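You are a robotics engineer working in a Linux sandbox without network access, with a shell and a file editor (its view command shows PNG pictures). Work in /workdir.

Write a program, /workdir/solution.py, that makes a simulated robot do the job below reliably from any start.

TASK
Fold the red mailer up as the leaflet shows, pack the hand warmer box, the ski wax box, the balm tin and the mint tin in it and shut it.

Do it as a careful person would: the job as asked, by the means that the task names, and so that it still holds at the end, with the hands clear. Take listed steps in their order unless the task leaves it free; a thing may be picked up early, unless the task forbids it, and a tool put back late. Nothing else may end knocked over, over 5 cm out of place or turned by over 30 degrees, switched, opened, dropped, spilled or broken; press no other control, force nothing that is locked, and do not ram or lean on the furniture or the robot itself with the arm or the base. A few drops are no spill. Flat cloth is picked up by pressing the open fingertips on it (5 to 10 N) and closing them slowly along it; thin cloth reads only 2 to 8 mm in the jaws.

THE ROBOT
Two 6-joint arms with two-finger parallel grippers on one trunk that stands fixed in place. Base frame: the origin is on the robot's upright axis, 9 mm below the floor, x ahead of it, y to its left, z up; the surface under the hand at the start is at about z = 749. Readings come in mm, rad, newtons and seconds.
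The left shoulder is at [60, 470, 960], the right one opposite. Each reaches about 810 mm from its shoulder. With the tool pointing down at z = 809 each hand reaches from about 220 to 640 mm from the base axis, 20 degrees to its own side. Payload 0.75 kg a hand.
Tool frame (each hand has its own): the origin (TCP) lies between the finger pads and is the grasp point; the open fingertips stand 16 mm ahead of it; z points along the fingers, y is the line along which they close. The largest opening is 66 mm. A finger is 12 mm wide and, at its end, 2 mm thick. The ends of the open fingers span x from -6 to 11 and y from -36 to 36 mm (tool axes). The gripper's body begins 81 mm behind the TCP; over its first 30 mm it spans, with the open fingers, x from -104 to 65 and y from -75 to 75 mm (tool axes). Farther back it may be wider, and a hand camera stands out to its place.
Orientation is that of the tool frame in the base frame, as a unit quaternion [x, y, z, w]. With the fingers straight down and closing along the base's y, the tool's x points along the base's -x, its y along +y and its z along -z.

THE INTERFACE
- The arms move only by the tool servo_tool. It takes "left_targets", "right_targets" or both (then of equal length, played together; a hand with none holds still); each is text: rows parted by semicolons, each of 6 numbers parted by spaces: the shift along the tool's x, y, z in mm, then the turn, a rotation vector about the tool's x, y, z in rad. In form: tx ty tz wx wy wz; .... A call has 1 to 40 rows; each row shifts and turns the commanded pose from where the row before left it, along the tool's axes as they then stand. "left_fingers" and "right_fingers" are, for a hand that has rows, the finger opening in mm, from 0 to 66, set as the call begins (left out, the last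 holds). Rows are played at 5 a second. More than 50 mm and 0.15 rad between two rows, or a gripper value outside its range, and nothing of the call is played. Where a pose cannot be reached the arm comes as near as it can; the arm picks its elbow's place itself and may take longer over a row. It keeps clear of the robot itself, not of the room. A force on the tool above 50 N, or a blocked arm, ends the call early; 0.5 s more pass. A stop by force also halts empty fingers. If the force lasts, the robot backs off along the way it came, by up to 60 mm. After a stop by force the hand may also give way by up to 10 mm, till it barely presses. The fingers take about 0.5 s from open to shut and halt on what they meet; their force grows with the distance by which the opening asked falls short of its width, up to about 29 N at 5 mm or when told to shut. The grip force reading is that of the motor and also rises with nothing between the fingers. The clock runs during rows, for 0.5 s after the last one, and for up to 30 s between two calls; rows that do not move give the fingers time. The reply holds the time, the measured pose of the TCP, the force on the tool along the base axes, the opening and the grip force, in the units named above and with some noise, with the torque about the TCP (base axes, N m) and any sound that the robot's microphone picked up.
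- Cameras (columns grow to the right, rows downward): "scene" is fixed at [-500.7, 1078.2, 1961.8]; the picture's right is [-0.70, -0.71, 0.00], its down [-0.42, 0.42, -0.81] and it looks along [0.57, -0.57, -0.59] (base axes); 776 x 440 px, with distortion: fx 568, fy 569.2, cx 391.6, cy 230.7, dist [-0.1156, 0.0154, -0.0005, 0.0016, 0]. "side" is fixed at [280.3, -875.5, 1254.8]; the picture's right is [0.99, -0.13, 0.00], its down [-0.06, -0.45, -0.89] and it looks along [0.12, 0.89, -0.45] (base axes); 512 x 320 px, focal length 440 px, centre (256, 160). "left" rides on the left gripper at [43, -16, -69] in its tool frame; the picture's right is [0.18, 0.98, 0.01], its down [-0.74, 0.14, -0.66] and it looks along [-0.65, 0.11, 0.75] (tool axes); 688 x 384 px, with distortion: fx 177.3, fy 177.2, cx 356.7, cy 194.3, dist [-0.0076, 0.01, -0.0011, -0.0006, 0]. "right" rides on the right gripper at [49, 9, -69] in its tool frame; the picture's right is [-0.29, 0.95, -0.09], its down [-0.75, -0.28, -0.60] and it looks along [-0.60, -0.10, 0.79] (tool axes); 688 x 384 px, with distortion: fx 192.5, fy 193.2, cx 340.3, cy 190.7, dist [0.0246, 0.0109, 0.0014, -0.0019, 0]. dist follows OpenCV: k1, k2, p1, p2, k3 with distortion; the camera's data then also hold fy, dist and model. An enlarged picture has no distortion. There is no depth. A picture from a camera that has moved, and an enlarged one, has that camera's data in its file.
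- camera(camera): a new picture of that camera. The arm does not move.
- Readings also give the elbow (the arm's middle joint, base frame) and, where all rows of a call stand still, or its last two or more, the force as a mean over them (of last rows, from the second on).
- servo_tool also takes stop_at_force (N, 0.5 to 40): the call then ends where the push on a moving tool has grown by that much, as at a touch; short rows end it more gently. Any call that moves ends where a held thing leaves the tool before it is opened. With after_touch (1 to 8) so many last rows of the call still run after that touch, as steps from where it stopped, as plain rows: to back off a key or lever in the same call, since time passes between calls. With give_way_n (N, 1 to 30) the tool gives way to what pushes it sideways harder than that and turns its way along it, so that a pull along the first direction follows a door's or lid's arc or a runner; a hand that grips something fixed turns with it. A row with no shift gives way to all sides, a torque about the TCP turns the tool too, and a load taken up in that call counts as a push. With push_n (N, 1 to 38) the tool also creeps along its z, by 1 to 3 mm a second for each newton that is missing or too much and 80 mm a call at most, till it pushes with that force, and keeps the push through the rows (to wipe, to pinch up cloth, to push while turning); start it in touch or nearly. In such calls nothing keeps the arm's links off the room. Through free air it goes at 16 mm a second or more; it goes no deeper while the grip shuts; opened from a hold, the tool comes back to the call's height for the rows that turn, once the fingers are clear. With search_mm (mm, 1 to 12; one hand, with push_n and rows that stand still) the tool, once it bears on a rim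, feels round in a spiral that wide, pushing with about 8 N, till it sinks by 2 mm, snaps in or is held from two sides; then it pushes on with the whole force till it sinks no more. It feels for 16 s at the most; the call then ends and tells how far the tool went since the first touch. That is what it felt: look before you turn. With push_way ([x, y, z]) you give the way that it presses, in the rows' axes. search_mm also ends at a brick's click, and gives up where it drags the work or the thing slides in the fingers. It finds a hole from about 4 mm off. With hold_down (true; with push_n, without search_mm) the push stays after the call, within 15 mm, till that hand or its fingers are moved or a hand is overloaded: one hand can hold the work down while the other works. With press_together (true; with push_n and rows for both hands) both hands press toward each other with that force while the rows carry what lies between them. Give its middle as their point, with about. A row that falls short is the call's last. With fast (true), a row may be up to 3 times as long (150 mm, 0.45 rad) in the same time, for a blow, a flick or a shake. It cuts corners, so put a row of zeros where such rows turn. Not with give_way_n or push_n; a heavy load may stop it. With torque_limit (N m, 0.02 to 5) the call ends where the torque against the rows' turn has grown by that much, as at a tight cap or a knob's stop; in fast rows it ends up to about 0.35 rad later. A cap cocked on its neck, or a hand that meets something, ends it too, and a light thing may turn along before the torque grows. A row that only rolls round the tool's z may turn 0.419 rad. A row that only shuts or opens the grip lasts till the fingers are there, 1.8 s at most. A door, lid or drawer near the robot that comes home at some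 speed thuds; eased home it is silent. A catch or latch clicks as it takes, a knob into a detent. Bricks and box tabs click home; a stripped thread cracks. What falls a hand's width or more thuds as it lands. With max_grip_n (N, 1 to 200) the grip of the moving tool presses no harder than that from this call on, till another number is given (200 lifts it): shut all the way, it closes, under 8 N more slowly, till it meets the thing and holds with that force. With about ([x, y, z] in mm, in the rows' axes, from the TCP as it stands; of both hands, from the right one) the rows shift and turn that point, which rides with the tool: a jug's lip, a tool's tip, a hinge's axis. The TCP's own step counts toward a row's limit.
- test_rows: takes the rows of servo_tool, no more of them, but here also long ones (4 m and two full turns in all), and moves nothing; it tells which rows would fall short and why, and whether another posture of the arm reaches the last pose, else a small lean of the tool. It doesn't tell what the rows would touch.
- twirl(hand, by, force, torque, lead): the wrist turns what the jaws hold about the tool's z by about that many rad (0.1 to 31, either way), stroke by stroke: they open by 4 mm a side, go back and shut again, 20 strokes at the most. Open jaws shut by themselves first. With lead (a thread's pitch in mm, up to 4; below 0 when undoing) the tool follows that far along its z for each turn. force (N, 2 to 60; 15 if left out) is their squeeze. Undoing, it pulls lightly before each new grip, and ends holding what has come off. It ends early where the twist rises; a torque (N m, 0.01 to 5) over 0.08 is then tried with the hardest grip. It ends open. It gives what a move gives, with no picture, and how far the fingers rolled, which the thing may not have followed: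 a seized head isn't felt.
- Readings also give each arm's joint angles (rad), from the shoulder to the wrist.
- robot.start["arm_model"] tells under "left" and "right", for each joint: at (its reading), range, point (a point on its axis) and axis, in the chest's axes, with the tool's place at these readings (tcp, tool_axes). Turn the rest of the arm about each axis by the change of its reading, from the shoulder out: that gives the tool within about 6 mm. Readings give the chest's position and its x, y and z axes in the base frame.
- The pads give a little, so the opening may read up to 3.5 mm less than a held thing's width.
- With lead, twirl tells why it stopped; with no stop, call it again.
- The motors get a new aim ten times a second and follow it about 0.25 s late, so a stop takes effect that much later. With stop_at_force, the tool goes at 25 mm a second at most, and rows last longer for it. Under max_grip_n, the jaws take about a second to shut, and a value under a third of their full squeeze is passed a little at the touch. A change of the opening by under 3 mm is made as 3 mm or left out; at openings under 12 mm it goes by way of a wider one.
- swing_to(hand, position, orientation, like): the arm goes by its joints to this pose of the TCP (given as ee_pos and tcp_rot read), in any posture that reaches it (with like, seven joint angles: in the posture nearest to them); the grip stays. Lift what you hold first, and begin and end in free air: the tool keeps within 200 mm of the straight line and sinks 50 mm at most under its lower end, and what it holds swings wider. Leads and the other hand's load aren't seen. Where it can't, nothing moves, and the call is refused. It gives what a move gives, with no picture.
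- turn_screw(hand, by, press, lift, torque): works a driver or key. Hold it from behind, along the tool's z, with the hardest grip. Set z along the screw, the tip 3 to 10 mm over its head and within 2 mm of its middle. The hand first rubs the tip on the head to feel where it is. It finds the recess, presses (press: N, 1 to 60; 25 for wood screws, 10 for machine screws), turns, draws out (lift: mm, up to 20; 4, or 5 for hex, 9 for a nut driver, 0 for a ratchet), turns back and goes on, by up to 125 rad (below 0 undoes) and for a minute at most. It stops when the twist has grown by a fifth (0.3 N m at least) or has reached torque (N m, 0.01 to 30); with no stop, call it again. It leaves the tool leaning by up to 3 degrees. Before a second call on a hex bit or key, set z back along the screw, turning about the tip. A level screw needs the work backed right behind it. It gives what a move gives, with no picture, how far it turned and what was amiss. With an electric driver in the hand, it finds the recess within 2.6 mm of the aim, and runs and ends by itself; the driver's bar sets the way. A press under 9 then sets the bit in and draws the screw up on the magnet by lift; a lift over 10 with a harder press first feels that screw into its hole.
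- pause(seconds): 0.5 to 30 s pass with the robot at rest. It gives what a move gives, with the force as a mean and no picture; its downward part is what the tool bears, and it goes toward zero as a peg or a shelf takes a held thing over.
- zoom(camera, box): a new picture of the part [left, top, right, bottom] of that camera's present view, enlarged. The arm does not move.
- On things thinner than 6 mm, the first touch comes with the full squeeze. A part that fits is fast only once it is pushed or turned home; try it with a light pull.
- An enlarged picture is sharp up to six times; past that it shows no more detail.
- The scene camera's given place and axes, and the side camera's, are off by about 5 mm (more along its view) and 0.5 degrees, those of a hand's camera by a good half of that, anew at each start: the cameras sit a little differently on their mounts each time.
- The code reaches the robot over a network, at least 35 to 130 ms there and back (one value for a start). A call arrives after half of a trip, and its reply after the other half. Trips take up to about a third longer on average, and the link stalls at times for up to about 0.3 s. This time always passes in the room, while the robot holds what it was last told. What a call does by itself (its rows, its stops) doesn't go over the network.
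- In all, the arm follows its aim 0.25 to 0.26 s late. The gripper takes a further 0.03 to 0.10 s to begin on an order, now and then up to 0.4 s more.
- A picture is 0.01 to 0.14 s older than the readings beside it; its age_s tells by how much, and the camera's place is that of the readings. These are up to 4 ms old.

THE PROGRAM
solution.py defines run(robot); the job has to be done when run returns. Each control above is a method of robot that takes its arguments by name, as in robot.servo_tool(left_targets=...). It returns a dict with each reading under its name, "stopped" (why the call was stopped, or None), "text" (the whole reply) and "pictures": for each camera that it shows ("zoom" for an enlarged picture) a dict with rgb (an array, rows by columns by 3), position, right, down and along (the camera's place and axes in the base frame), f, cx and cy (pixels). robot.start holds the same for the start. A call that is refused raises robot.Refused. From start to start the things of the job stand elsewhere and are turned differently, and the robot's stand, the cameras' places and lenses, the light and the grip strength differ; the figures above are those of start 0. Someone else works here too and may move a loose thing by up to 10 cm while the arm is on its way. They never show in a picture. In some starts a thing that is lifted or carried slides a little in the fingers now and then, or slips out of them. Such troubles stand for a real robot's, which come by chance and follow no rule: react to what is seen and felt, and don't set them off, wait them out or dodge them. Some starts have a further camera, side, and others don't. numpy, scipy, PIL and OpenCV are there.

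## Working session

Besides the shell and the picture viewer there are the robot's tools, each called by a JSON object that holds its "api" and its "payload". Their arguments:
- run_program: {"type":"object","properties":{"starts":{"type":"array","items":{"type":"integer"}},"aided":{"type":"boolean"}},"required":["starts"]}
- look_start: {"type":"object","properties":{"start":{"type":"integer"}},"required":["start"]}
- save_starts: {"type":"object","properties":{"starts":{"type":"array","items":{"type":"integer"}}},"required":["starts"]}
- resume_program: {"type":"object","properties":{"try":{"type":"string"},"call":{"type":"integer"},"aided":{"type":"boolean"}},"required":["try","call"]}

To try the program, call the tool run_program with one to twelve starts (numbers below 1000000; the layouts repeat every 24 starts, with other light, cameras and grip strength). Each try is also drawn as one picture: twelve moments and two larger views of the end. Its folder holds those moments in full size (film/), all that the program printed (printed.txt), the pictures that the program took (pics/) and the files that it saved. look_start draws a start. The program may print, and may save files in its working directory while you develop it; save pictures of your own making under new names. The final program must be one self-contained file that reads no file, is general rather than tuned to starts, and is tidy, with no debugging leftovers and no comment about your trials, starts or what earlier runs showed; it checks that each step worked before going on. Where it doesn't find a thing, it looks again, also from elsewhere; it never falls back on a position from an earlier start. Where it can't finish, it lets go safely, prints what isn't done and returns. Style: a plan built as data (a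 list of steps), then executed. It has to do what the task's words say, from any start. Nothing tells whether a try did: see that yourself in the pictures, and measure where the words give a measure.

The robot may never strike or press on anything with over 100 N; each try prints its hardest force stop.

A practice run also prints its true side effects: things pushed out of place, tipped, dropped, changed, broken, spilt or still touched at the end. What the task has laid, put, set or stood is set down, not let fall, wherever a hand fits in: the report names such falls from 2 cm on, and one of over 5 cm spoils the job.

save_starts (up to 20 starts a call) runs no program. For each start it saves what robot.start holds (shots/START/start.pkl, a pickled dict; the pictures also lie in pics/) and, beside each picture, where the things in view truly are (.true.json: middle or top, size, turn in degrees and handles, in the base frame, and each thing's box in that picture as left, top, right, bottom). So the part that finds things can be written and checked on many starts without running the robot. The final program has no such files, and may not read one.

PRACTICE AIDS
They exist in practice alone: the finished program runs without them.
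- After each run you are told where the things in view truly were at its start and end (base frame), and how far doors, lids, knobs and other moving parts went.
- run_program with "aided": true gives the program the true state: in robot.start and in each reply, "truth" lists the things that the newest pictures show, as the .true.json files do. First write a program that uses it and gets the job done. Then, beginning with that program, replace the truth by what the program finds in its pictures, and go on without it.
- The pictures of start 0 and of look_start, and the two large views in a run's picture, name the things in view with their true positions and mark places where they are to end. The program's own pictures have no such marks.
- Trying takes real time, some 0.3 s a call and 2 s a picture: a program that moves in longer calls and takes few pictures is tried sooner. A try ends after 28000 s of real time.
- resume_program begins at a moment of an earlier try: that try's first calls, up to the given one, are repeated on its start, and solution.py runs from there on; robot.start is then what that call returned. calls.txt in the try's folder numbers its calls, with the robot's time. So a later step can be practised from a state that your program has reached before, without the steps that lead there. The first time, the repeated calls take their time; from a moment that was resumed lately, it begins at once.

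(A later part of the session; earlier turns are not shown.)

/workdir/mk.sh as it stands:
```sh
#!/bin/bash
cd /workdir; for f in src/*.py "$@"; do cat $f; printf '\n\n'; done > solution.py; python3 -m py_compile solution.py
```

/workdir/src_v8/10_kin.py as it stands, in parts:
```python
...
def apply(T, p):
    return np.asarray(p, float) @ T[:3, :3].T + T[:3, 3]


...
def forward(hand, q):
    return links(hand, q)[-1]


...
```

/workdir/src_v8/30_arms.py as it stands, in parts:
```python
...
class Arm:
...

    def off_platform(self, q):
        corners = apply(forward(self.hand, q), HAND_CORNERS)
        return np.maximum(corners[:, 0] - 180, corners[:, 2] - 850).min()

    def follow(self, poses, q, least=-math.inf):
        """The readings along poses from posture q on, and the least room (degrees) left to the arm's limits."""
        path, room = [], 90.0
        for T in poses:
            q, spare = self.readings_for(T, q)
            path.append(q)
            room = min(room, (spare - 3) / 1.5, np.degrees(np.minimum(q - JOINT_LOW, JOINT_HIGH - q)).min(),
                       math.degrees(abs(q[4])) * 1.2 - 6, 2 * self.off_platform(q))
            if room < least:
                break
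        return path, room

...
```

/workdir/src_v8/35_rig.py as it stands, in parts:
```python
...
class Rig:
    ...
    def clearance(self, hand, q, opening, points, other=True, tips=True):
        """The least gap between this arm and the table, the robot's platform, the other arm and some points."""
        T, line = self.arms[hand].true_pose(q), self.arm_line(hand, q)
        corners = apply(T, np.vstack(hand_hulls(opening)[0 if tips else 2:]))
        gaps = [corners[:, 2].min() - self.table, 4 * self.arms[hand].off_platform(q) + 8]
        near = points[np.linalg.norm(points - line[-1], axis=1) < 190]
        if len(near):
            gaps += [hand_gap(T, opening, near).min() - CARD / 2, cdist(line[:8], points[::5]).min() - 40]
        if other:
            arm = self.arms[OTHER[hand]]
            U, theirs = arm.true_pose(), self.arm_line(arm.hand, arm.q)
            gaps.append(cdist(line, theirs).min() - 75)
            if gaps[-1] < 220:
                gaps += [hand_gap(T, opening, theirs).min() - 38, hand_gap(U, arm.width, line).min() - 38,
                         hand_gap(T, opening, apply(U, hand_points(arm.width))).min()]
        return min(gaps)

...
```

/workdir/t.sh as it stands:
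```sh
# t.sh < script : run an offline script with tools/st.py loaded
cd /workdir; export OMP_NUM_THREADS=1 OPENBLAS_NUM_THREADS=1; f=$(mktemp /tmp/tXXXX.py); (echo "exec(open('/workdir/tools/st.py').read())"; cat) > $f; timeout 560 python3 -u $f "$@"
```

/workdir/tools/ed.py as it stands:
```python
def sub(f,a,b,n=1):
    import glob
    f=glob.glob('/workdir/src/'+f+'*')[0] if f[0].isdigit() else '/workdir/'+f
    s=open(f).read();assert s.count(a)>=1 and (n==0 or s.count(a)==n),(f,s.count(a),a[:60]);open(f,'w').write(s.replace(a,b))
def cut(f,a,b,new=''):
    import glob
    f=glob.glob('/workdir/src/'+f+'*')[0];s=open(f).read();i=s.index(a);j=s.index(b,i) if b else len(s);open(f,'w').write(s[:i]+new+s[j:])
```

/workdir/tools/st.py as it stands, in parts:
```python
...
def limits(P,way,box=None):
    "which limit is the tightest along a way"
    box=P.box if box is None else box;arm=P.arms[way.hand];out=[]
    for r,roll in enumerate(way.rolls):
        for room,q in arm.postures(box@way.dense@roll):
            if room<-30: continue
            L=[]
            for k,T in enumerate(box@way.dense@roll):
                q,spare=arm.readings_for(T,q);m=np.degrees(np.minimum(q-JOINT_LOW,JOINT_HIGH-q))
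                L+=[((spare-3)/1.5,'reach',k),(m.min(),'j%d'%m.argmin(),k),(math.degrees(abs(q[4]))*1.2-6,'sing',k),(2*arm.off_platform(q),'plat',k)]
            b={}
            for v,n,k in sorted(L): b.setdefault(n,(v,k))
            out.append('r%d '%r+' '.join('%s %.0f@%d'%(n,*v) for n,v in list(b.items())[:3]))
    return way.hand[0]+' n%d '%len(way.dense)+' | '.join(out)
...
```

```bash
cd /workdir && python3 - <<'E'
import sys;sys.path.insert(0,'tools')
from ed import *
sub('30','''    def off_platform(self, q):
        corners = apply(forward(self.hand, q), HAND_CORNERS)
        return np.maximum(corners[:, 0] - 180, corners[:, 2] - 850).min()
''','''    def off_platform(self, q, T):
        """The hand's gap to the robot's platform: at its true pose T, and as read, where the robot wants a margin."""
        corners = np.vstack([apply(T, HAND_CORNERS), apply(forward(self.hand, q), HAND_CORNERS) - 6])
        return np.maximum(corners[:, 0] - 174, corners[:, 2] - 844).min()
''')
sub('30','2 * self.off_platform(q))','2 * self.off_platform(q, T))')
sub('35','off_platform(q) + 8','off_platform(q, T) + 8')
E
sed -i 's/arm.off_platform(q)/arm.off_platform(q,T)/' tools/st.py; grep -rn "off_platform" tools/*.py exp/dev3.py | cut -c1-80; ./mk.sh; awk 'length>120' solution.py; cp -r src src_v9; cat f24.sh; cat /tmp/dry.py
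```

```text
tools/st.py:38:                L+=[((spare-3)/1.5,'reach',k),(m.min(),'j%d'%m.ar
cd /workdir; export OMP_NUM_THREADS=1 OPENBLAS_NUM_THREADS=1; mkdir -p /tmp/f; echo ${2:-$(seq 0 23)} | tr ' ' '\n' | xargs -P2 -I{} sh -c "timeout 400 python3 -u tools/fake.py {} $1 > /tmp/f/{}.txt 2>&1"; for n in ${2:-$(seq 0 23)}; do echo -n "$n: "; grep -v '^\[array\|^clear_table .. ok' /tmp/f/$n.txt | tr '\n' ';' | sed 's/raise_front \[\] ok//g; s/  */ /g; s/back ear/be/g' | tr -d "'[]" | cut -c1-260; done
import time
for run in sys.argv[1:]:
  out=[]
  for seed in range(4):
    D=pickle.load(open('/workdir/runs/%s/states.pkl'%run,'rb'));P=state(run,min(D));P.folds=dict.fromkeys(CREASES,0.)
    P.random=np.random.default_rng(seed+10);fake(P);tr=[];n=[0,0];t0=time.time()
    cr=P.crank;fo=P.fold
    def crank(w): n[0]+=1;cr(w)
    def fold(w,*a,**k): n[1]+=bool(w.route);fo(w,*a,**k)
    P.crank=crank;P.fold=fold
    try:
        if P.in_the_way(): P.clear_table()
    except Trouble as e: tr.append('clear')
    for k in range(7):
        if P.flattened: break
        try:
            P.raise_front()
            if P.folds['front']==60: P.folds['front']=52
        except Trouble as e: tr.append(str(e)[-16:]);P.recover()
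    P.folds['front']=87
    for k in range(7):
        if P.folds['back']>70 or not P.flattened: break
        try: P.raise_back();P.folds['back']={60:49,78:76}.get(P.folds['back'],0)
        except Trouble as e: tr.append('B'+str(e)[-16:]);P.recover()
    out.append('%s c%d s%d %ds %s'%('ok' if P.folds['back']>70 else 'FAIL',*n,time.time()-t0,tr or ''))
  print(run,' | '.join(out))
```

```bash
cd /workdir && sed -i 's/range(4):/range(2):/' /tmp/dry.py; (./t.sh 095_start109 092_start44 092_start51 < /tmp/dry.py & ./t.sh 095_start106 092_start57 092_start80 < /tmp/dry.py; wait) 2>&1 | tail
```

```text
095_start106 ok c2 s4 21s  | ok c2 s4 21s 
095_start109 ok c2 s6 30s  | ok c2 s6 30s 
092_start57 ok c3 s8 32s  | ok c2 s7 26s 
092_start44 ok c2 s4 20s  | ok c2 s5 24s 
092_start80 ok c4 s8 32s  | ok c3 s6 22s 
092_start51 ok c3 s7 26s  | ok c3 s7 27s 
```

{"api": "run_program", "payload": {"starts": [132,133,134,135,136,137,138,139,140,141,142,143]}}

```text
start 132: the program ran to its end; ended at 1547 s after 863 calls; force stops 0; side effects: none; picture: runs/098_start132/film.png
truly, at the start (base frame, mm): red mailer middle [402.0, -147.0, 750.0], turned -100.0 degrees; hand warmer box middle [398.0, -443.0, 756.0], turned -63.0 degrees; red mailer inside top [405.0, -148.0, 751.0], turned -100.0 degrees; ski wax box middle [585.0, 220.0, 757.0], turned -52.0 degrees; balm tin middle [539.0, 125.0, 757.0], turned -98.0 degrees; mint tin middle [489.0, -369.0, 756.0], turned 67.0 degrees; red mailer left inner wall middle [435.0, 36.0, 750.0], turned to -0.0 degrees (shut 90.0, open 0.0); red mailer left front ear middle [344.0, -23.0, 750.0], turned to -0.0 degrees (shut 90.0, open 0.0); red mailer left wall top middle [430.0, 5.0, 750.0],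 turned to -0.0 degrees (shut 90.0, open 0.0); red mailer left outer wall middle [424.0, -27.0, 750.0], turned to -0.0 degrees (shut 90.0, open 0.0); red mailer left back ear middle [500.0, -51.0, 750.0], turned to 0.0 degrees (shut 90.0, open 0.0); red mailer front wall middle [323.0, -133.0, 750.0], turned to 0.0 degrees (shut 90.0, open 0.0); red mailer right outer wall middle [379.0, -268.0, 750.0], turned to -0.0 degrees (shut 90.0, open 0.0); red mailer right wall top middle [373.0, -300.0, 750.0], turned to -0.0 degrees (shut 90.0, open 0.0); red mailer right inner wall middle [368.0, -331.0, 750.0], turned to -0.0 degrees (shut 90.0, open 0.0); red mailer right front ear middle [303.0, -244.0, 750.0], turned to -0.0 degrees (shut 90.0, open 0.0)
truly, at the end (base frame, mm): red mailer middle [441.0, -59.0, 750.0], turned -118.0 degrees; hand warmer box middle [462.0, -39.0, 759.0], turned -28.0 degrees; red mailer inside top [445.0, -61.0, 751.0], turned -118.0 degrees; ski wax box middle [434.0, -97.0, 760.0], turned -28.0 degrees; balm tin middle [459.0, -34.0, 777.0], turned -143.0 degrees; mint tin middle [430.0, -91.0, 777.0], turned 152.0 degrees; red mailer right wall top middle [399.0, -139.0, 808.0], turned to 87.1 degrees (shut 90.0, open 0.0); red mailer right outer wall middle [397.0, -142.0, 779.0], turned to 89.5 degrees (shut 90.0, open 0.0); red mailer right back ear middle [424.0, -152.0, 777.0], turned to 89.4 degrees (shut 90.0, open 0.0); red mailer right inner wall middle [400.0, -135.0, 780.0], turned to 92.2 degrees (shut 90.0, open 0.0); red mailer right lid wing middle [403.0, -132.0, 784.0], turned to 88.9 degrees (shut 90.0, open 0.0); red mailer right front ear middle [373.0, -125.0, 778.0], turned to 89.4 degrees (shut 90.0, open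 0.0); red mailer lid middle [441.0, -59.0, 805.0], turned to 91.3 degrees (shut 90.0, open 0.0); red mailer back wall middle [486.0, -83.0, 779.0], turned to 91.3 degrees (shut 90.0, open 0.0); red mailer tuck flap middle [398.0, -36.0, 777.0], turned to 88.2 degrees (shut 90.0, open 0.0); red mailer front wall middle [395.0, -35.0, 778.0], turned to 89.1 degrees (shut 90.0, open 0.0)
truly, parts that move: red mailer left inner wall turns from 90 (shut) to 0 (open) degrees: -0 at the start, -0.1 to 107.9 on the way, 84.7 at the end; red mailer left front ear turns from 90 (shut) to 0 (open) degrees: -0 at the start, -18.1 to 147 on the way, 89.4 at the end; red mailer left wall top turns from 90 (shut) to 0 (open) degrees: -0 at the start, -0 to 104.8 on the way, 94.8 at the end; red mailer left outer wall turns from 90 (shut) to 0 (open) degrees: -0 at the start, -0 to 90.4 on the way, 89.6 at the end; red mailer left back ear turns from 90 (shut) to 0 (open) degrees: 0 at the start, -1.4 to 131.9 on the way, 89.5 at the end; red mailer front wall turns from 90 (shut) to 0 (open) degrees: 0 at the start, -0.1 to 144.9 on the way, 89.1 at the end; red mailer right outer wall turns from 90 (shut) to 0 (open) degrees: -0 at the start, -0.1 to 90.4 on the way, 89.5 at the end; red mailer right wall top turns from 90 (shut) to 0 (open) degrees: -0 at the start, -0.1 to 100.6 on the way, 87.1 at the end
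The mailer is folded, packed and shut.

start 133: the program ran to its end; ended at 1677 s after 926 calls; force stops 0; side effects: none; picture: runs/098_start133/film.png
truly, at the start (base frame, mm): red mailer middle [399.0, 8.0, 745.0], turned 43.0 degrees; hand warmer box middle [297.0, -314.0, 752.0], turned 112.0 degrees; red mailer inside top [396.0, 11.0, 747.0], turned 43.0 degrees; ski wax box middle [517.0, -161.0, 753.0], turned 125.0 degrees; balm tin middle [326.0, 296.0, 753.0], turned -17.0 degrees; mint tin middle [264.0, 383.0, 753.0], turned -67.0 degrees; red mailer left front ear middle [371.0, -126.0, 745.0], turned to -0.0 degrees (shut 90.0, open 0.0); red mailer left outer wall middle [310.0, -75.0, 745.0], turned to -0.0 degrees (shut 90.0, open 0.0); red mailer left wall top middle [286.0, -98.0, 745.0], turned to -0.0 degrees (shut 90.0, open 0.0); red mailer left inner wall middle [263.0, -119.0, 745.0], turned to -0.0 degrees (shut 90.0, open 0.0); red mailer left back ear middle [263.0, -11.0, 745.0], turned to 0.0 degrees (shut 90.0, open 0.0); red mailer front wall middle [454.0, -50.0, 745.0], turned to 0.0 degrees (shut 90.0, open 0.0); red mailer lid middle [290.0, 125.0, 745.0], turned to -0.0 degrees (shut 90.0, open 0.0); red mailer right lid wing middle [365.0, 195.0, 745.0], turned to 0.0 degrees (shut 90.0, open 0.0); red mailer tuck flap middle [238.0, 179.0, 745.0], turned to -0.0 degrees (shut 90.0, open 0.0); red mailer back wall middle [344.0, 67.0, 745.0], turned to -0.0 degrees (shut 90.0, open 0.0)
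truly, at the end (base frame, mm): red mailer middle [454.0, -60.0, 745.0], turned -109.0 degrees; hand warmer box middle [469.0, -37.0, 755.0], turned 161.0 degrees; red mailer inside top [458.0, -61.0, 747.0], turned -109.0 degrees; ski wax box middle [452.0, -95.0, 756.0], turned 161.0 degrees; balm tin middle [469.0, -36.0, 773.0], turned 167.0 degrees; mint tin middle [454.0, -93.0, 775.0], turned 160.0 degrees; leaflet middle [609.0, 425.0, 876.0], turned -60.0 degrees; red mailer right wall top middle [425.0, -145.0, 803.0], turned to 91.4 degrees (shut 90.0, open 0.0); red mailer right outer wall middle [423.0, -148.0, 774.0], turned to 89.5 degrees (shut 90.0, open 0.0); red mailer right front ear middle [397.0, -135.0, 773.0], turned to 89.4 degrees (shut 90.0, open 0.0); red mailer right back ear middle [451.0, -154.0, 772.0], turned to 89.5 degrees (shut 90.0, open 0.0); red mailer right inner wall middle [426.0, -141.0, 775.0], turned to 87.9 degrees (shut 90.0, open 0.0); red mailer right lid wing middle [428.0, -138.0, 780.0], turned to 88.9 degrees (shut 90.0, open 0.0); red mailer lid middle [454.0, -60.0, 801.0], turned to 91.3 degrees (shut 90.0, open 0.0); red mailer front wall middle [405.0, -43.0, 774.0], turned to 89.1 degrees (shut 90.0, open 0.0); red mailer back wall middle [502.0, -76.0, 774.0], turned to 91.3 degrees (shut 90.0, open 0.0)
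truly, parts that move: red mailer left front ear turns from 90 (shut) to 0 (open) degrees: -0 at the start, -19.9 to 145.9 on the way, 89.4 at the end; red mailer left outer wall turns from 90 (shut) to 0 (open) degrees: -0 at the start, -0 to 90.4 on the way, 89.5 at the end; red mailer left wall top turns from 90 (shut) to 0 (open) degrees: -0 at the start, -0 to 103.5 on the way, 94.7 at the end; red mailer left inner wall turns from 90 (shut) to 0 (open) degrees: -0 at the start, -0 to 107.4 on the way, 84.6 at the end; red mailer left back ear turns from 90 (shut) to 0 (open) degrees: 0 at the start, -1.4 to 132.8 on the way, 89.5 at the end; red mailer front wall turns from 90 (shut) to 0 (open) degrees: 0 at the start, -1.3 to 145.2 on the way, 89.1 at the end; red mailer lid turns from 90 (shut) to 0 (open) degrees: -0 at the start, -1 to 91.4 on the way, 91.3 at the end; red mailer right lid wing turns from 90 (shut) to 0 (open) degrees: 0 at the start, 0 to 110.8 on the way, 88.9 at the end
While trying to clear the middle of the table: a move was cut short: stopped in row 5 (left hand): the held thing left the tool.
The mailer is folded, packed and shut.

start 134: the program ran to its end; ended at 1658 s after 956 calls; force stops 0; side effects: none; picture: runs/098_start134/film.png
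truly, at the start (base frame, mm): red mailer middle [357.0, 6.0, 735.0], turned -93.0 degrees; hand warmer box middle [453.0, -316.0, 741.0], turned -24.0 degrees; red mailer inside top [361.0, 6.0, 736.0], turned -93.0 degrees; ski wax box middle [340.0, -300.0, 742.0], turned 87.0 degrees; balm tin middle [326.0, 293.0, 742.0], turned -116.0 degrees; mint tin middle [445.0, 304.0, 742.0], turned -64.0 degrees; red mailer right outer wall middle [351.0, -116.0, 735.0], turned to -0.0 degrees (shut 90.0, open 0.0); red mailer right wall top middle [350.0, -149.0, 735.0], turned to -0.0 degrees (shut 90.0, open 0.0); red mailer right inner wall middle [349.0, -180.0, 735.0], turned to -0.0 degrees (shut 90.0, open 0.0); red mailer right front ear middle [273.0, -103.0, 735.0], turned to -0.0 degrees (shut 90.0, open 0.0); red mailer right back ear middle [431.0, -110.0, 735.0], turned to 0.0 degrees (shut 90.0, open 0.0); red mailer front wall middle [277.0, 10.0, 735.0], turned to 0.0 degrees (shut 90.0, open 0.0); red mailer back wall middle [438.0, 2.0, 735.0], turned to -0.0 degrees (shut 90.0, open 0.0); red mailer right lid wing middle [512.0, -104.0, 735.0], turned to 0.0 degrees (shut 90.0, open 0.0); red mailer left front ear middle [283.0, 122.0, 735.0], turned to -0.0 degrees (shut 90.0, open 0.0); red mailer left wall top middle [364.0, 161.0, 735.0], turned to -0.0 degrees (shut 90.0, open 0.0)
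truly, at the end (base frame, mm): red mailer middle [446.0, -63.0, 735.0], turned -110.0 degrees; hand warmer box middle [466.0, -38.0, 744.0], turned -20.0 degrees; red mailer inside top [450.0, -64.0, 736.0], turned -110.0 degrees; ski wax box middle [445.0, -100.0, 745.0], turned -20.0 degrees; balm tin middle [463.0, -34.0, 761.0], turned -159.0 degrees; mint tin middle [439.0, -97.0, 763.0], turned -20.0 degrees; red mailer right wall top middle [416.0, -148.0, 793.0], turned to 90.8 degrees (shut 90.0, open 0.0); red mailer right outer wall middle [415.0, -151.0, 764.0], turned to 89.5 degrees (shut 90.0, open 0.0); red mailer right front ear middle [388.0, -138.0, 763.0], turned to 89.4 degrees (shut 90.0, open 0.0); red mailer right back ear middle [443.0, -157.0, 762.0], turned to 89.4 degrees (shut 90.0, open 0.0); red mailer right inner wall middle [417.0, -144.0, 764.0], turned to 88.5 degrees (shut 90.0, open 0.0); red mailer right lid wing middle [419.0, -141.0, 769.0], turned to 88.9 degrees (shut 90.0, open 0.0); red mailer lid middle [447.0, -63.0, 790.0], turned to 91.5 degrees (shut 90.0, open 0.0); red mailer back wall middle [494.0, -80.0, 764.0], turned to 91.2 degrees (shut 90.0, open 0.0); red mailer front wall middle [398.0, -45.0, 763.0], turned to 89.2 degrees (shut 90.0, open 0.0); red mailer tuck flap middle [400.0, -46.0, 763.0], turned to 88.1 degrees (shut 90.0, open 0.0)
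truly, parts that move: red mailer right outer wall turns from 90 (shut) to 0 (open) degrees: -0 at the start, -0 to 90.4 on the way, 89.5 at the end; red mailer right wall top turns from 90 (shut) to 0 (open) degrees: -0 at the start, -0 to 98.6 on the way, 90.8 at the end; red mailer right inner wall turns from 90 (shut) to 0 (open) degrees: -0 at the start, -0 to 101.9 on the way, 88.5 at the end; red mailer right front ear turns from 90 (shut) to 0 (open) degrees: -0 at the start, -19.2 to 146.3 on the way, 89.4 at the end; red mailer right back ear turns from 90 (shut) to 0 (open) degrees: 0 at the start, -1.5 to 134.6 on the way, 89.4 at the end; red mailer front wall turns from 90 (shut) to 0 (open) degrees: 0 at the start, -0.1 to 144.9 on the way, 89.2 at the end; red mailer back wall turns from 90 (shut) to 0 (open) degrees: -0 at the start, -0.1 to 136.3 on the way, 91.2 at the end; red mailer right lid wing turns from 90 (shut) to 0 (open) degrees: 0 at the start, 0 to 110.5 on the way, 88.9 at the end
While trying to pack the ski wax box: the ski wax box has been moved.
The mailer is folded, packed and shut.

start 135: the program ran to its end; ended at 1564 s after 859 calls; force stops 0; side effects: none; picture: runs/098_start135/film.png
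truly, at the start (base frame, mm): red mailer middle [325.0, -63.0, 736.0], turned -113.0 degrees; hand warmer box middle [367.0, -431.0, 743.0], turned -36.0 degrees; red mailer inside top [328.0, -64.0, 737.0], turned -113.0 degrees; ski wax box middle [307.0, 280.0, 744.0], turned -142.0 degrees; balm tin middle [231.0, 129.0, 743.0], turned 82.0 degrees; mint tin middle [435.0, -314.0, 742.0], turned 136.0 degrees; red mailer left outer wall middle [374.0, 50.0, 736.0], turned to -0.0 degrees (shut 90.0, open 0.0); red mailer left wall top middle [387.0, 79.0, 736.0], turned to -0.0 degrees (shut 90.0, open 0.0); red mailer left front ear middle [297.0, 72.0, 736.0], turned to -0.0 degrees (shut 90.0, open 0.0); red mailer left inner wall middle [399.0, 108.0, 736.0], turned to -0.0 degrees (shut 90.0, open 0.0); red mailer left back ear middle [442.0, 9.0, 736.0], turned to 0.0 degrees (shut 90.0, open 0.0); red mailer front wall middle [251.0, -31.0, 736.0], turned to 0.0 degrees (shut 90.0, open 0.0); red mailer right back ear middle [353.0, -197.0, 736.0], turned to 0.0 degrees (shut 90.0, open 0.0); red mailer right lid wing middle [430.0, -221.0, 736.0], turned to 0.0 degrees (shut 90.0, open 0.0); red mailer back wall middle [399.0, -95.0, 736.0], turned to -0.0 degrees (shut 90.0, open 0.0); red mailer right outer wall middle [276.0, -175.0, 736.0], turned to -0.0 degrees (shut 90.0, open 0.0)
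truly, at the end (base frame, mm): red mailer middle [439.0, -59.0, 736.0], turned -110.0 degrees; hand warmer box middle [454.0, -35.0, 746.0], turned -21.0 degrees; red mailer inside top [442.0, -61.0, 737.0], turned -110.0 degrees; ski wax box middle [433.0, -93.0, 747.0], turned -22.0 degrees; balm tin middle [457.0, -38.0, 763.0], turned 153.0 degrees; mint tin middle [432.0, -92.0, 765.0], turned -21.0 degrees; red mailer right wall top middle [407.0, -144.0, 794.0], turned to 82.5 degrees (shut 90.0, open 0.0); red mailer right outer wall middle [406.0, -147.0, 765.0], turned to 89.6 degrees (shut 90.0, open 0.0); red mailer right back ear middle [434.0, -154.0, 763.0], turned to 89.5 degrees (shut 90.0, open 0.0); red mailer right inner wall middle [408.0, -140.0, 767.0], turned to 96.8 degrees (shut 90.0, open 0.0); red mailer right lid wing middle [411.0, -137.0, 771.0], turned to 88.9 degrees (shut 90.0, open 0.0); leaflet middle [629.0, 233.0, 867.0], turned -78.0 degrees; red mailer lid middle [439.0, -59.0, 792.0], turned to 91.3 degrees (shut 90.0, open 0.0); red mailer back wall middle [486.0, -77.0, 765.0], turned to 91.3 degrees (shut 90.0, open 0.0); red mailer tuck flap middle [393.0, -42.0, 764.0], turned to 88.2 degrees (shut 90.0, open 0.0); red mailer front wall middle [390.0, -41.0, 765.0], turned to 89.1 degrees (shut 90.0, open 0.0)
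truly, parts that move: red mailer left outer wall turns from 90 (shut) to 0 (open) degrees: -0 at the start, -2.4 to 90.4 on the way, 89.5 at the end; red mailer left wall top turns from 90 (shut) to 0 (open) degrees: -0 at the start, -0 to 99.5 on the way, 94.7 at the end; red mailer left front ear turns from 90 (shut) to 0 (open) degrees: -0 at the start, -23.5 to 146.4 on the way, 89.4 at the end; red mailer left inner wall turns from 90 (shut) to 0 (open) degrees: -0 at the start, -0 to 107.9 on the way, 84.6 at the end; red mailer left back ear turns from 90 (shut) to 0 (open) degrees: 0 at the start, -1.4 to 131.2 on the way, 89.5 at the end; red mailer front wall turns from 90 (shut) to 0 (open) degrees: 0 at the start, -0.2 to 146 on the way, 89.1 at the end; red mailer right back ear turns from 90 (shut) to 0 (open) degrees: 0 at the start, -0.3 to 131.1 on the way, 89.5 at the end; red mailer right lid wing turns from 90 (shut) to 0 (open) degrees: 0 at the start, 0 to 111 on the way, 88.9 at the end
The mailer is folded, packed and shut.

start 136: the program ran to its end; ended at 1610 s after 944 calls; force stops 0; side effects: none; picture: runs/098_start136/film.png
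truly, at the start (base frame, mm): red mailer middle [315.0, -32.0, 733.0], turned -66.0 degrees; hand warmer box middle [335.0, 385.0, 740.0], turned -29.0 degrees; red mailer inside top [319.0, -31.0, 735.0], turned -66.0 degrees; ski wax box middle [444.0, -364.0, 741.0], turned -51.0 degrees; balm tin middle [597.0, -126.0, 740.0], turned -103.0 degrees; mint tin middle [362.0, 194.0, 740.0], turned 164.0 degrees; red mailer left back ear middle [341.0, 103.0, 733.0], turned to 0.0 degrees (shut 90.0, open 0.0); red mailer right front ear middle [289.0, -167.0, 733.0], turned to -0.0 degrees (shut 90.0, open 0.0); red mailer right outer wall middle [365.0, -144.0, 733.0], turned to -0.0 degrees (shut 90.0, open 0.0); red mailer right wall top middle [379.0, -173.0, 733.0], turned to -0.0 degrees (shut 90.0, open 0.0); red mailer left wall top middle [252.0, 109.0, 733.0], turned to -0.0 degrees (shut 90.0, open 0.0); red mailer left inner wall middle [239.0, 138.0, 733.0], turned to -0.0 degrees (shut 90.0, open 0.0); red mailer left outer wall middle [265.0, 80.0, 733.0], turned to -0.0 degrees (shut 90.0, open 0.0); red mailer left lid wing middle [419.0, 127.0, 733.0], turned to 0.0 degrees (shut 90.0, open 0.0); red mailer right inner wall middle [392.0, -202.0, 733.0], turned to -0.0 degrees (shut 90.0, open 0.0); red mailer front wall middle [242.0, -65.0, 733.0], turned to 0.0 degrees (shut 90.0, open 0.0)
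truly, at the end (base frame, mm): red mailer middle [451.0, -62.0, 733.0], turned -110.0 degrees; hand warmer box middle [464.0, -35.0, 743.0], turned 158.0 degrees; red mailer inside top [455.0, -63.0, 735.0], turned -110.0 degrees; ski wax box middle [447.0, -94.0, 744.0], turned 160.0 degrees; balm tin middle [466.0, -38.0, 761.0], turned -69.0 degrees; mint tin middle [444.0, -93.0, 762.0], turned 159.0 degrees; red mailer right wall top middle [420.0, -147.0, 791.0], turned to 89.4 degrees (shut 90.0, open 0.0); leaflet middle [636.0, 346.0, 864.0], turned -102.0 degrees; red mailer right outer wall middle [419.0, -150.0, 762.0], turned to 89.5 degrees (shut 90.0, open 0.0); red mailer right front ear middle [393.0, -136.0, 761.0], turned to 89.4 degrees (shut 90.0, open 0.0); red mailer right back ear middle [447.0, -156.0, 760.0], turned to 89.4 degrees (shut 90.0, open 0.0); red mailer right inner wall middle [422.0, -143.0, 763.0], turned to 89.9 degrees (shut 90.0, open 0.0); red mailer right lid wing middle [424.0, -139.0, 768.0], turned to 88.9 degrees (shut 90.0, open 0.0); red mailer lid middle [451.0, -62.0, 789.0], turned to 91.4 degrees (shut 90.0, open 0.0); red mailer front wall middle [402.0, -44.0, 762.0], turned to 89.1 degrees (shut 90.0, open 0.0); red mailer tuck flap middle [405.0, -45.0, 761.0], turned to 88.2 degrees (shut 90.0, open 0.0)
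truly, parts that move: red mailer left back ear turns from 90 (shut) to 0 (open) degrees: 0 at the start, -1.2 to 130.2 on the way, 89.5 at the end; red mailer right front ear turns from 90 (shut) to 0 (open) degrees: -0 at the start, -23.3 to 147.7 on the way, 89.4 at the end; red mailer right outer wall turns from 90 (shut) to 0 (open) degrees: -0 at the start, -0 to 90.4 on the way, 89.5 at the end; red mailer right wall top turns from 90 (shut) to 0 (open) degrees: -0 at the start, -0 to 98.6 on the way, 89.4 at the end; red mailer left wall top turns from 90 (shut) to 0 (open) degrees: -0 at the start, -0 to 101.6 on the way, 94.8 at the end; red mailer left inner wall turns from 90 (shut) to 0 (open) degrees: -0 at the start, -0 to 110.1 on the way, 84.5 at the end; red mailer left outer wall turns from 90 (shut) to 0 (open) degrees: -0 at the start, -0 to 90.4 on the way, 89.5 at the end; red mailer left lid wing turns from 90 (shut) to 0 (open) degrees: 0 at the start, 0 to 111.5 on the way, 88.9 at the end
While trying to pack the hand warmer box: the hand warmer box has been moved.
While trying to pack the mint tin: a move was cut short: stopped in row 7 (left hand): the held thing left the tool.
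The mailer is folded, packed and shut.

start 137: the program ran to its end; ended at 1957 s after 1108 calls; force stops 0; side effects: none; picture: runs/098_start137/film.png
truly, at the start (base frame, mm): red mailer middle [439.0, -74.0, 734.0], turned 72.0 degrees; hand warmer box middle [593.0, -220.0, 741.0], turned 1.0 degrees; red mailer inside top [435.0, -73.0, 736.0], turned 72.0 degrees; ski wax box middle [282.0, 259.0, 741.0], turned 1.0 degrees; balm tin middle [476.0, 229.0, 741.0], turned 48.0 degrees; mint tin middle [459.0, -424.0, 742.0], turned -70.0 degrees; red mailer left wall top middle [392.0, -222.0, 734.0], turned to -0.0 degrees (shut 90.0, open 0.0); red mailer left outer wall middle [402.0, -191.0, 734.0], turned to -0.0 degrees (shut 90.0, open 0.0); red mailer left inner wall middle [382.0, -252.0, 734.0], turned to -0.0 degrees (shut 90.0, open 0.0); red mailer left back ear middle [329.0, -157.0, 734.0], turned to 0.0 degrees (shut 90.0, open 0.0); red mailer left front ear middle [480.0, -205.0, 734.0], turned to -0.0 degrees (shut 90.0, open 0.0); red mailer left lid wing middle [255.0, -124.0, 734.0], turned to 0.0 degrees (shut 90.0, open 0.0); red mailer right lid wing middle [318.0, 73.0, 734.0], turned to 0.0 degrees (shut 90.0, open 0.0); red mailer right back ear middle [398.0, 57.0, 734.0], turned to 0.0 degrees (shut 90.0, open 0.0); red mailer back wall middle [362.0, -50.0, 734.0], turned to -0.0 degrees (shut 90.0, open 0.0); red mailer lid middle [287.0, -26.0, 734.0], turned to -0.0 degrees (shut 90.0, open 0.0)
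truly, at the end (base frame, mm): red mailer middle [453.0, -55.0, 734.0], turned -109.0 degrees; hand warmer box middle [469.0, -31.0, 744.0], turned -19.0 degrees; red mailer inside top [456.0, -57.0, 736.0], turned -109.0 degrees; ski wax box middle [450.0, -87.0, 744.0], turned -19.0 degrees; balm tin middle [469.0, -29.0, 761.0], turned -167.0 degrees; mint tin middle [450.0, -84.0, 762.0], turned -19.0 degrees; red mailer right wall top middle [423.0, -141.0, 793.0], turned to 82.8 degrees (shut 90.0, open 0.0); red mailer right outer wall middle [422.0, -144.0, 764.0], turned to 89.6 degrees (shut 90.0, open 0.0); red mailer right front ear middle [396.0, -131.0, 762.0], turned to 89.4 degrees (shut 90.0, open 0.0); red mailer right inner wall middle [425.0, -137.0, 765.0], turned to 96.5 degrees (shut 90.0, open 0.0); red mailer right back ear middle [450.0, -150.0, 761.0], turned to 89.5 degrees (shut 90.0, open 0.0); red mailer right lid wing middle [427.0, -134.0, 769.0], turned to 88.9 degrees (shut 90.0, open 0.0); leaflet middle [675.0, 273.0, 865.0], turned -74.0 degrees; red mailer lid middle [453.0, -55.0, 790.0], turned to 91.3 degrees (shut 90.0, open 0.0); red mailer front wall middle [403.0, -39.0, 763.0], turned to 89.1 degrees (shut 90.0, open 0.0); red mailer tuck flap middle [406.0, -40.0, 762.0], turned to 88.2 degrees (shut 90.0, open 0.0)
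truly, parts that move: red mailer left wall top turns from 90 (shut) to 0 (open) degrees: -0 at the start, -0.1 to 101.5 on the way, 94 at the end; red mailer left outer wall turns from 90 (shut) to 0 (open) degrees: -0 at the start, -3.9 to 90.5 on the way, 89.6 at the end; red mailer left inner wall turns from 90 (shut) to 0 (open) degrees: -0 at the start, -0 to 111 on the way, 86.4 at the end; red mailer left back ear turns from 90 (shut) to 0 (open) degrees: 0 at the start, -1.4 to 134.3 on the way, 89.5 at the end; red mailer left front ear turns from 90 (shut) to 0 (open) degrees: -0 at the start, -22.6 to 146.5 on the way, 89.4 at the end; red mailer left lid wing turns from 90 (shut) to 0 (open) degrees: 0 at the start, 0 to 110.8 on the way, 87.7 at the end; red mailer right lid wing turns from 90 (shut) to 0 (open) degrees: 0 at the start, 0 to 111 on the way, 88.9 at the end; red mailer right back ear turns from 90 (shut) to 0 (open) degrees: 0 at the start, -1.1 to 132.9 on the way, 89.5 at the end
While trying to pack the hand warmer box: a move was cut short: stopped in row 6 (right hand): the held thing left the tool.
The mailer is folded, packed and shut.

start 138: the program ran to its end; ended at 650 s after 383 calls; force stops 0; side effects: none; picture: runs/098_start138/film.png
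truly, at the start (base frame, mm): red mailer middle [375.0, -51.0, 749.0], turned -85.0 degrees; hand warmer box middle [384.0, -456.0, 756.0], turned 178.0 degrees; red mailer inside top [379.0, -50.0, 750.0], turned -85.0 degrees; ski wax box middle [356.0, 210.0, 757.0], turned -94.0 degrees; balm tin middle [536.0, 172.0, 756.0], turned -67.0 degrees; mint tin middle [473.0, -390.0, 756.0], turned 81.0 degrees; red mailer left outer wall middle [363.0, 71.0, 749.0], turned to -0.0 degrees (shut 90.0, open 0.0); red mailer left wall top middle [360.0, 103.0, 749.0], turned to -0.0 degrees (shut 90.0, open 0.0); red mailer left inner wall middle [357.0, 135.0, 749.0], turned to -0.0 degrees (shut 90.0, open 0.0); red mailer left front ear middle [286.0, 54.0, 749.0], turned to -0.0 degrees (shut 90.0, open 0.0); red mailer left back ear middle [443.0, 69.0, 749.0], turned to 0.0 degrees (shut 90.0, open 0.0); red mailer right inner wall middle [393.0, -236.0, 749.0], turned to -0.0 degrees (shut 90.0, open 0.0); red mailer front wall middle [295.0, -58.0, 749.0], turned to 0.0 degrees (shut 90.0, open 0.0); red mailer back wall middle [455.0, -43.0, 749.0], turned to -0.0 degrees (shut 90.0, open 0.0); red mailer right wall top middle [390.0, -205.0, 749.0], turned to -0.0 degrees (shut 90.0, open 0.0); red mailer left lid wing middle [524.0, 67.0, 749.0], turned to 0.0 degrees (shut 90.0, open 0.0)
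truly, at the end (base frame, mm): red mailer middle [389.0, -49.0, 787.0], turned -94.0 degrees; hand warmer box middle [384.0, -456.0, 756.0], turned 178.0 degrees; red mailer inside top [393.0, -49.0, 785.0], turned -94.0 degrees; ski wax box middle [427.0, 404.0, 757.0], turned 0.0 degrees; balm tin middle [526.0, 403.0, 756.0], turned 96.0 degrees; mint tin middle [473.0, -390.0, 756.0], turned 81.0 degrees; red mailer right inner wall middle [378.0, -235.0, 788.0], turned to 0.3 degrees (shut 90.0, open 0.0); red mailer right front ear middle [358.0, -160.0, 849.0], turned to -3.4 degrees (shut 90.0, open 0.0); red mailer right wall top middle [379.0, -204.0, 787.0], turned to 0.9 degrees (shut 90.0, open 0.0); red mailer right outer wall middle [381.0, -171.0, 787.0], turned to 0.7 degrees (shut 90.0, open 0.0); red mailer left inner wall middle [402.0, 137.0, 787.0], turned to -0.0 degrees (shut 90.0, open 0.0); red mailer right back ear middle [444.0, -165.0, 754.0], turned to 10.8 degrees (shut 90.0, open 0.0); red mailer left wall top middle [400.0, 105.0, 787.0], turned to 0.0 degrees (shut 90.0, open 0.0); red mailer left front ear middle [371.0, 65.0, 850.0], turned to -9.1 degrees (shut 90.0, open 0.0); red mailer left outer wall middle [397.0, 73.0, 787.0], turned to 0.4 degrees (shut 90.0, open 0.0); red mailer front wall middle [367.0, -48.0, 849.0], turned to 72.3 degrees (shut 90.0, open 0.0)
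truly, parts that move: red mailer left outer wall turns from 90 (shut) to 0 (open) degrees: -0 at the start, -0 to 0.9 on the way, 0.4 at the end; red mailer left wall top turns from 90 (shut) to 0 (open) degrees: -0 at the start, -0 to 0.1 on the way, 0 at the end; red mailer left inner wall turns from 90 (shut) to 0 (open) degrees: -0 at the start, -0 to -0 on the way, -0 at the end; red mailer left front ear turns from 90 (shut) to 0 (open) degrees: -0 at the start, -21.9 to 0.2 on the way, -9.1 at the end; red mailer left back ear turns from 90 (shut) to 0 (open) degrees: 0 at the start, 0 to 0.9 on the way, 0.9 at the end; red mailer right inner wall turns from 90 (shut) to 0 (open) degrees: -0 at the start, -0 to 0.4 on the way, 0.3 at the end; red mailer front wall turns from 90 (shut) to 0 (open) degrees: 0 at the start, 0 to 146 on the way, 72.3 at the end; red mailer back wall turns from 90 (shut) to 0 (open) degrees: -0 at the start, -0 to 91.8 on the way, 46.1 at the end
While trying to fold the back wall up: the mailer's shape cannot be made out.
Not done: fold the back wall up; fold the left ears in; fold the right ears in; raise the right side wall and roll it in; raise the left side wall and roll it in; pack the hand warmer box; pack the ski wax box; pack the balm tin; pack the mint tin; fold the tuck flap and the lid's wings; shut the lid.

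start 139: the program ran to its end; ended at 1547 s after 880 calls; force stops 1, the hardest at 50 N; side effects: none; picture: runs/098_start139/film.png
truly, at the start (base frame, mm): red mailer middle [362.0, -117.0, 742.0], turned -93.0 degrees; hand warmer box middle [340.0, -412.0, 749.0], turned 142.0 degrees; red mailer inside top [366.0, -117.0, 744.0], turned -93.0 degrees; ski wax box middle [387.0, 230.0, 749.0], turned 151.0 degrees; balm tin middle [477.0, -376.0, 750.0], turned 87.0 degrees; mint tin middle [500.0, 192.0, 750.0], turned 133.0 degrees; red mailer right back ear middle [436.0, -233.0, 742.0], turned to 0.0 degrees (shut 90.0, open 0.0); red mailer right inner wall middle [353.0, -303.0, 742.0], turned to -0.0 degrees (shut 90.0, open 0.0); red mailer right wall top middle [354.0, -271.0, 742.0], turned to -0.0 degrees (shut 90.0, open 0.0); red mailer right outer wall middle [356.0, -239.0, 742.0], turned to -0.0 degrees (shut 90.0, open 0.0); red mailer right lid wing middle [517.0, -227.0, 742.0], turned to 0.0 degrees (shut 90.0, open 0.0); red mailer left inner wall middle [371.0, 70.0, 742.0], turned to -0.0 degrees (shut 90.0, open 0.0); red mailer left wall top middle [369.0, 38.0, 742.0], turned to -0.0 degrees (shut 90.0, open 0.0); red mailer left outer wall middle [368.0, 6.0, 742.0], turned to -0.0 degrees (shut 90.0, open 0.0); red mailer left front ear middle [288.0, 0.0, 742.0], turned to -0.0 degrees (shut 90.0, open 0.0); red mailer left back ear middle [446.0, -8.0, 742.0], turned to 0.0 degrees (shut 90.0, open 0.0)
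truly, at the end (base frame, mm): red mailer middle [460.0, -55.0, 742.0], turned -112.0 degrees; hand warmer box middle [475.0, -30.0, 752.0], turned 157.0 degrees; red mailer inside top [464.0, -56.0, 744.0], turned -112.0 degrees; ski wax box middle [453.0, -82.0, 752.0], turned 157.0 degrees; balm tin middle [477.0, -23.0, 770.0], turned 167.0 degrees; mint tin middle [454.0, -77.0, 769.0], turned 156.0 degrees; red mailer right wall top middle [426.0, -138.0, 800.0], turned to 90.0 degrees (shut 90.0, open 0.0); red mailer right outer wall middle [424.0, -141.0, 771.0], turned to 89.5 degrees (shut 90.0, open 0.0); red mailer right back ear middle [452.0, -149.0, 769.0], turned to 89.4 degrees (shut 90.0, open 0.0); red mailer right lid wing middle [429.0, -131.0, 778.0], turned to 88.9 degrees (shut 90.0, open 0.0); red mailer right inner wall middle [427.0, -135.0, 772.0], turned to 89.3 degrees (shut 90.0, open 0.0); red mailer right front ear middle [398.0, -127.0, 770.0], turned to 89.4 degrees (shut 90.0, open 0.0); leaflet middle [701.0, 281.0, 873.0], turned -90.0 degrees; red mailer lid middle [460.0, -55.0, 799.0], turned to 90.0 degrees (shut 90.0, open 0.0); red mailer back wall middle [507.0, -74.0, 771.0], turned to 91.3 degrees (shut 90.0, open 0.0)
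truly, parts that move: red mailer right back ear turns from 90 (shut) to 0 (open) degrees: 0 at the start, -0.8 to 133.3 on the way, 89.4 at the end; red mailer right inner wall turns from 90 (shut) to 0 (open) degrees: -0 at the start, -0.1 to 110.4 on the way, 89.3 at the end; red mailer right wall top turns from 90 (shut) to 0 (open) degrees: -0 at the start, -0.1 to 98.7 on the way, 90 at the end; red mailer right outer wall turns from 90 (shut) to 0 (open) degrees: -0 at the start, -1.6 to 90.4 on the way, 89.5 at the end; red mailer right lid wing turns from 90 (shut) to 0 (open) degrees: 0 at the start, 0 to 110.7 on the way, 88.9 at the end; red mailer left inner wall turns from 90 (shut) to 0 (open) degrees: -0 at the start, -0 to 110.4 on the way, 85.4 at the end; red mailer left wall top turns from 90 (shut) to 0 (open) degrees: -0 at the start, -0 to 99.9 on the way, 94.4 at the end; red mailer left outer wall turns from 90 (shut) to 0 (open) degrees: -0 at the start, -0 to 90.4 on the way, 89.6 at the end
While trying to fold the front wall up: a move was cut short: stopped in row 2 (right hand): the force on the tool passed its limit at 50 N (the readings are from after the stop).
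The mailer is folded, packed and shut.

start 140: the program ran to its end; ended at 1607 s after 890 calls; force stops 0; side effects: none; picture: runs/098_start140/film.png
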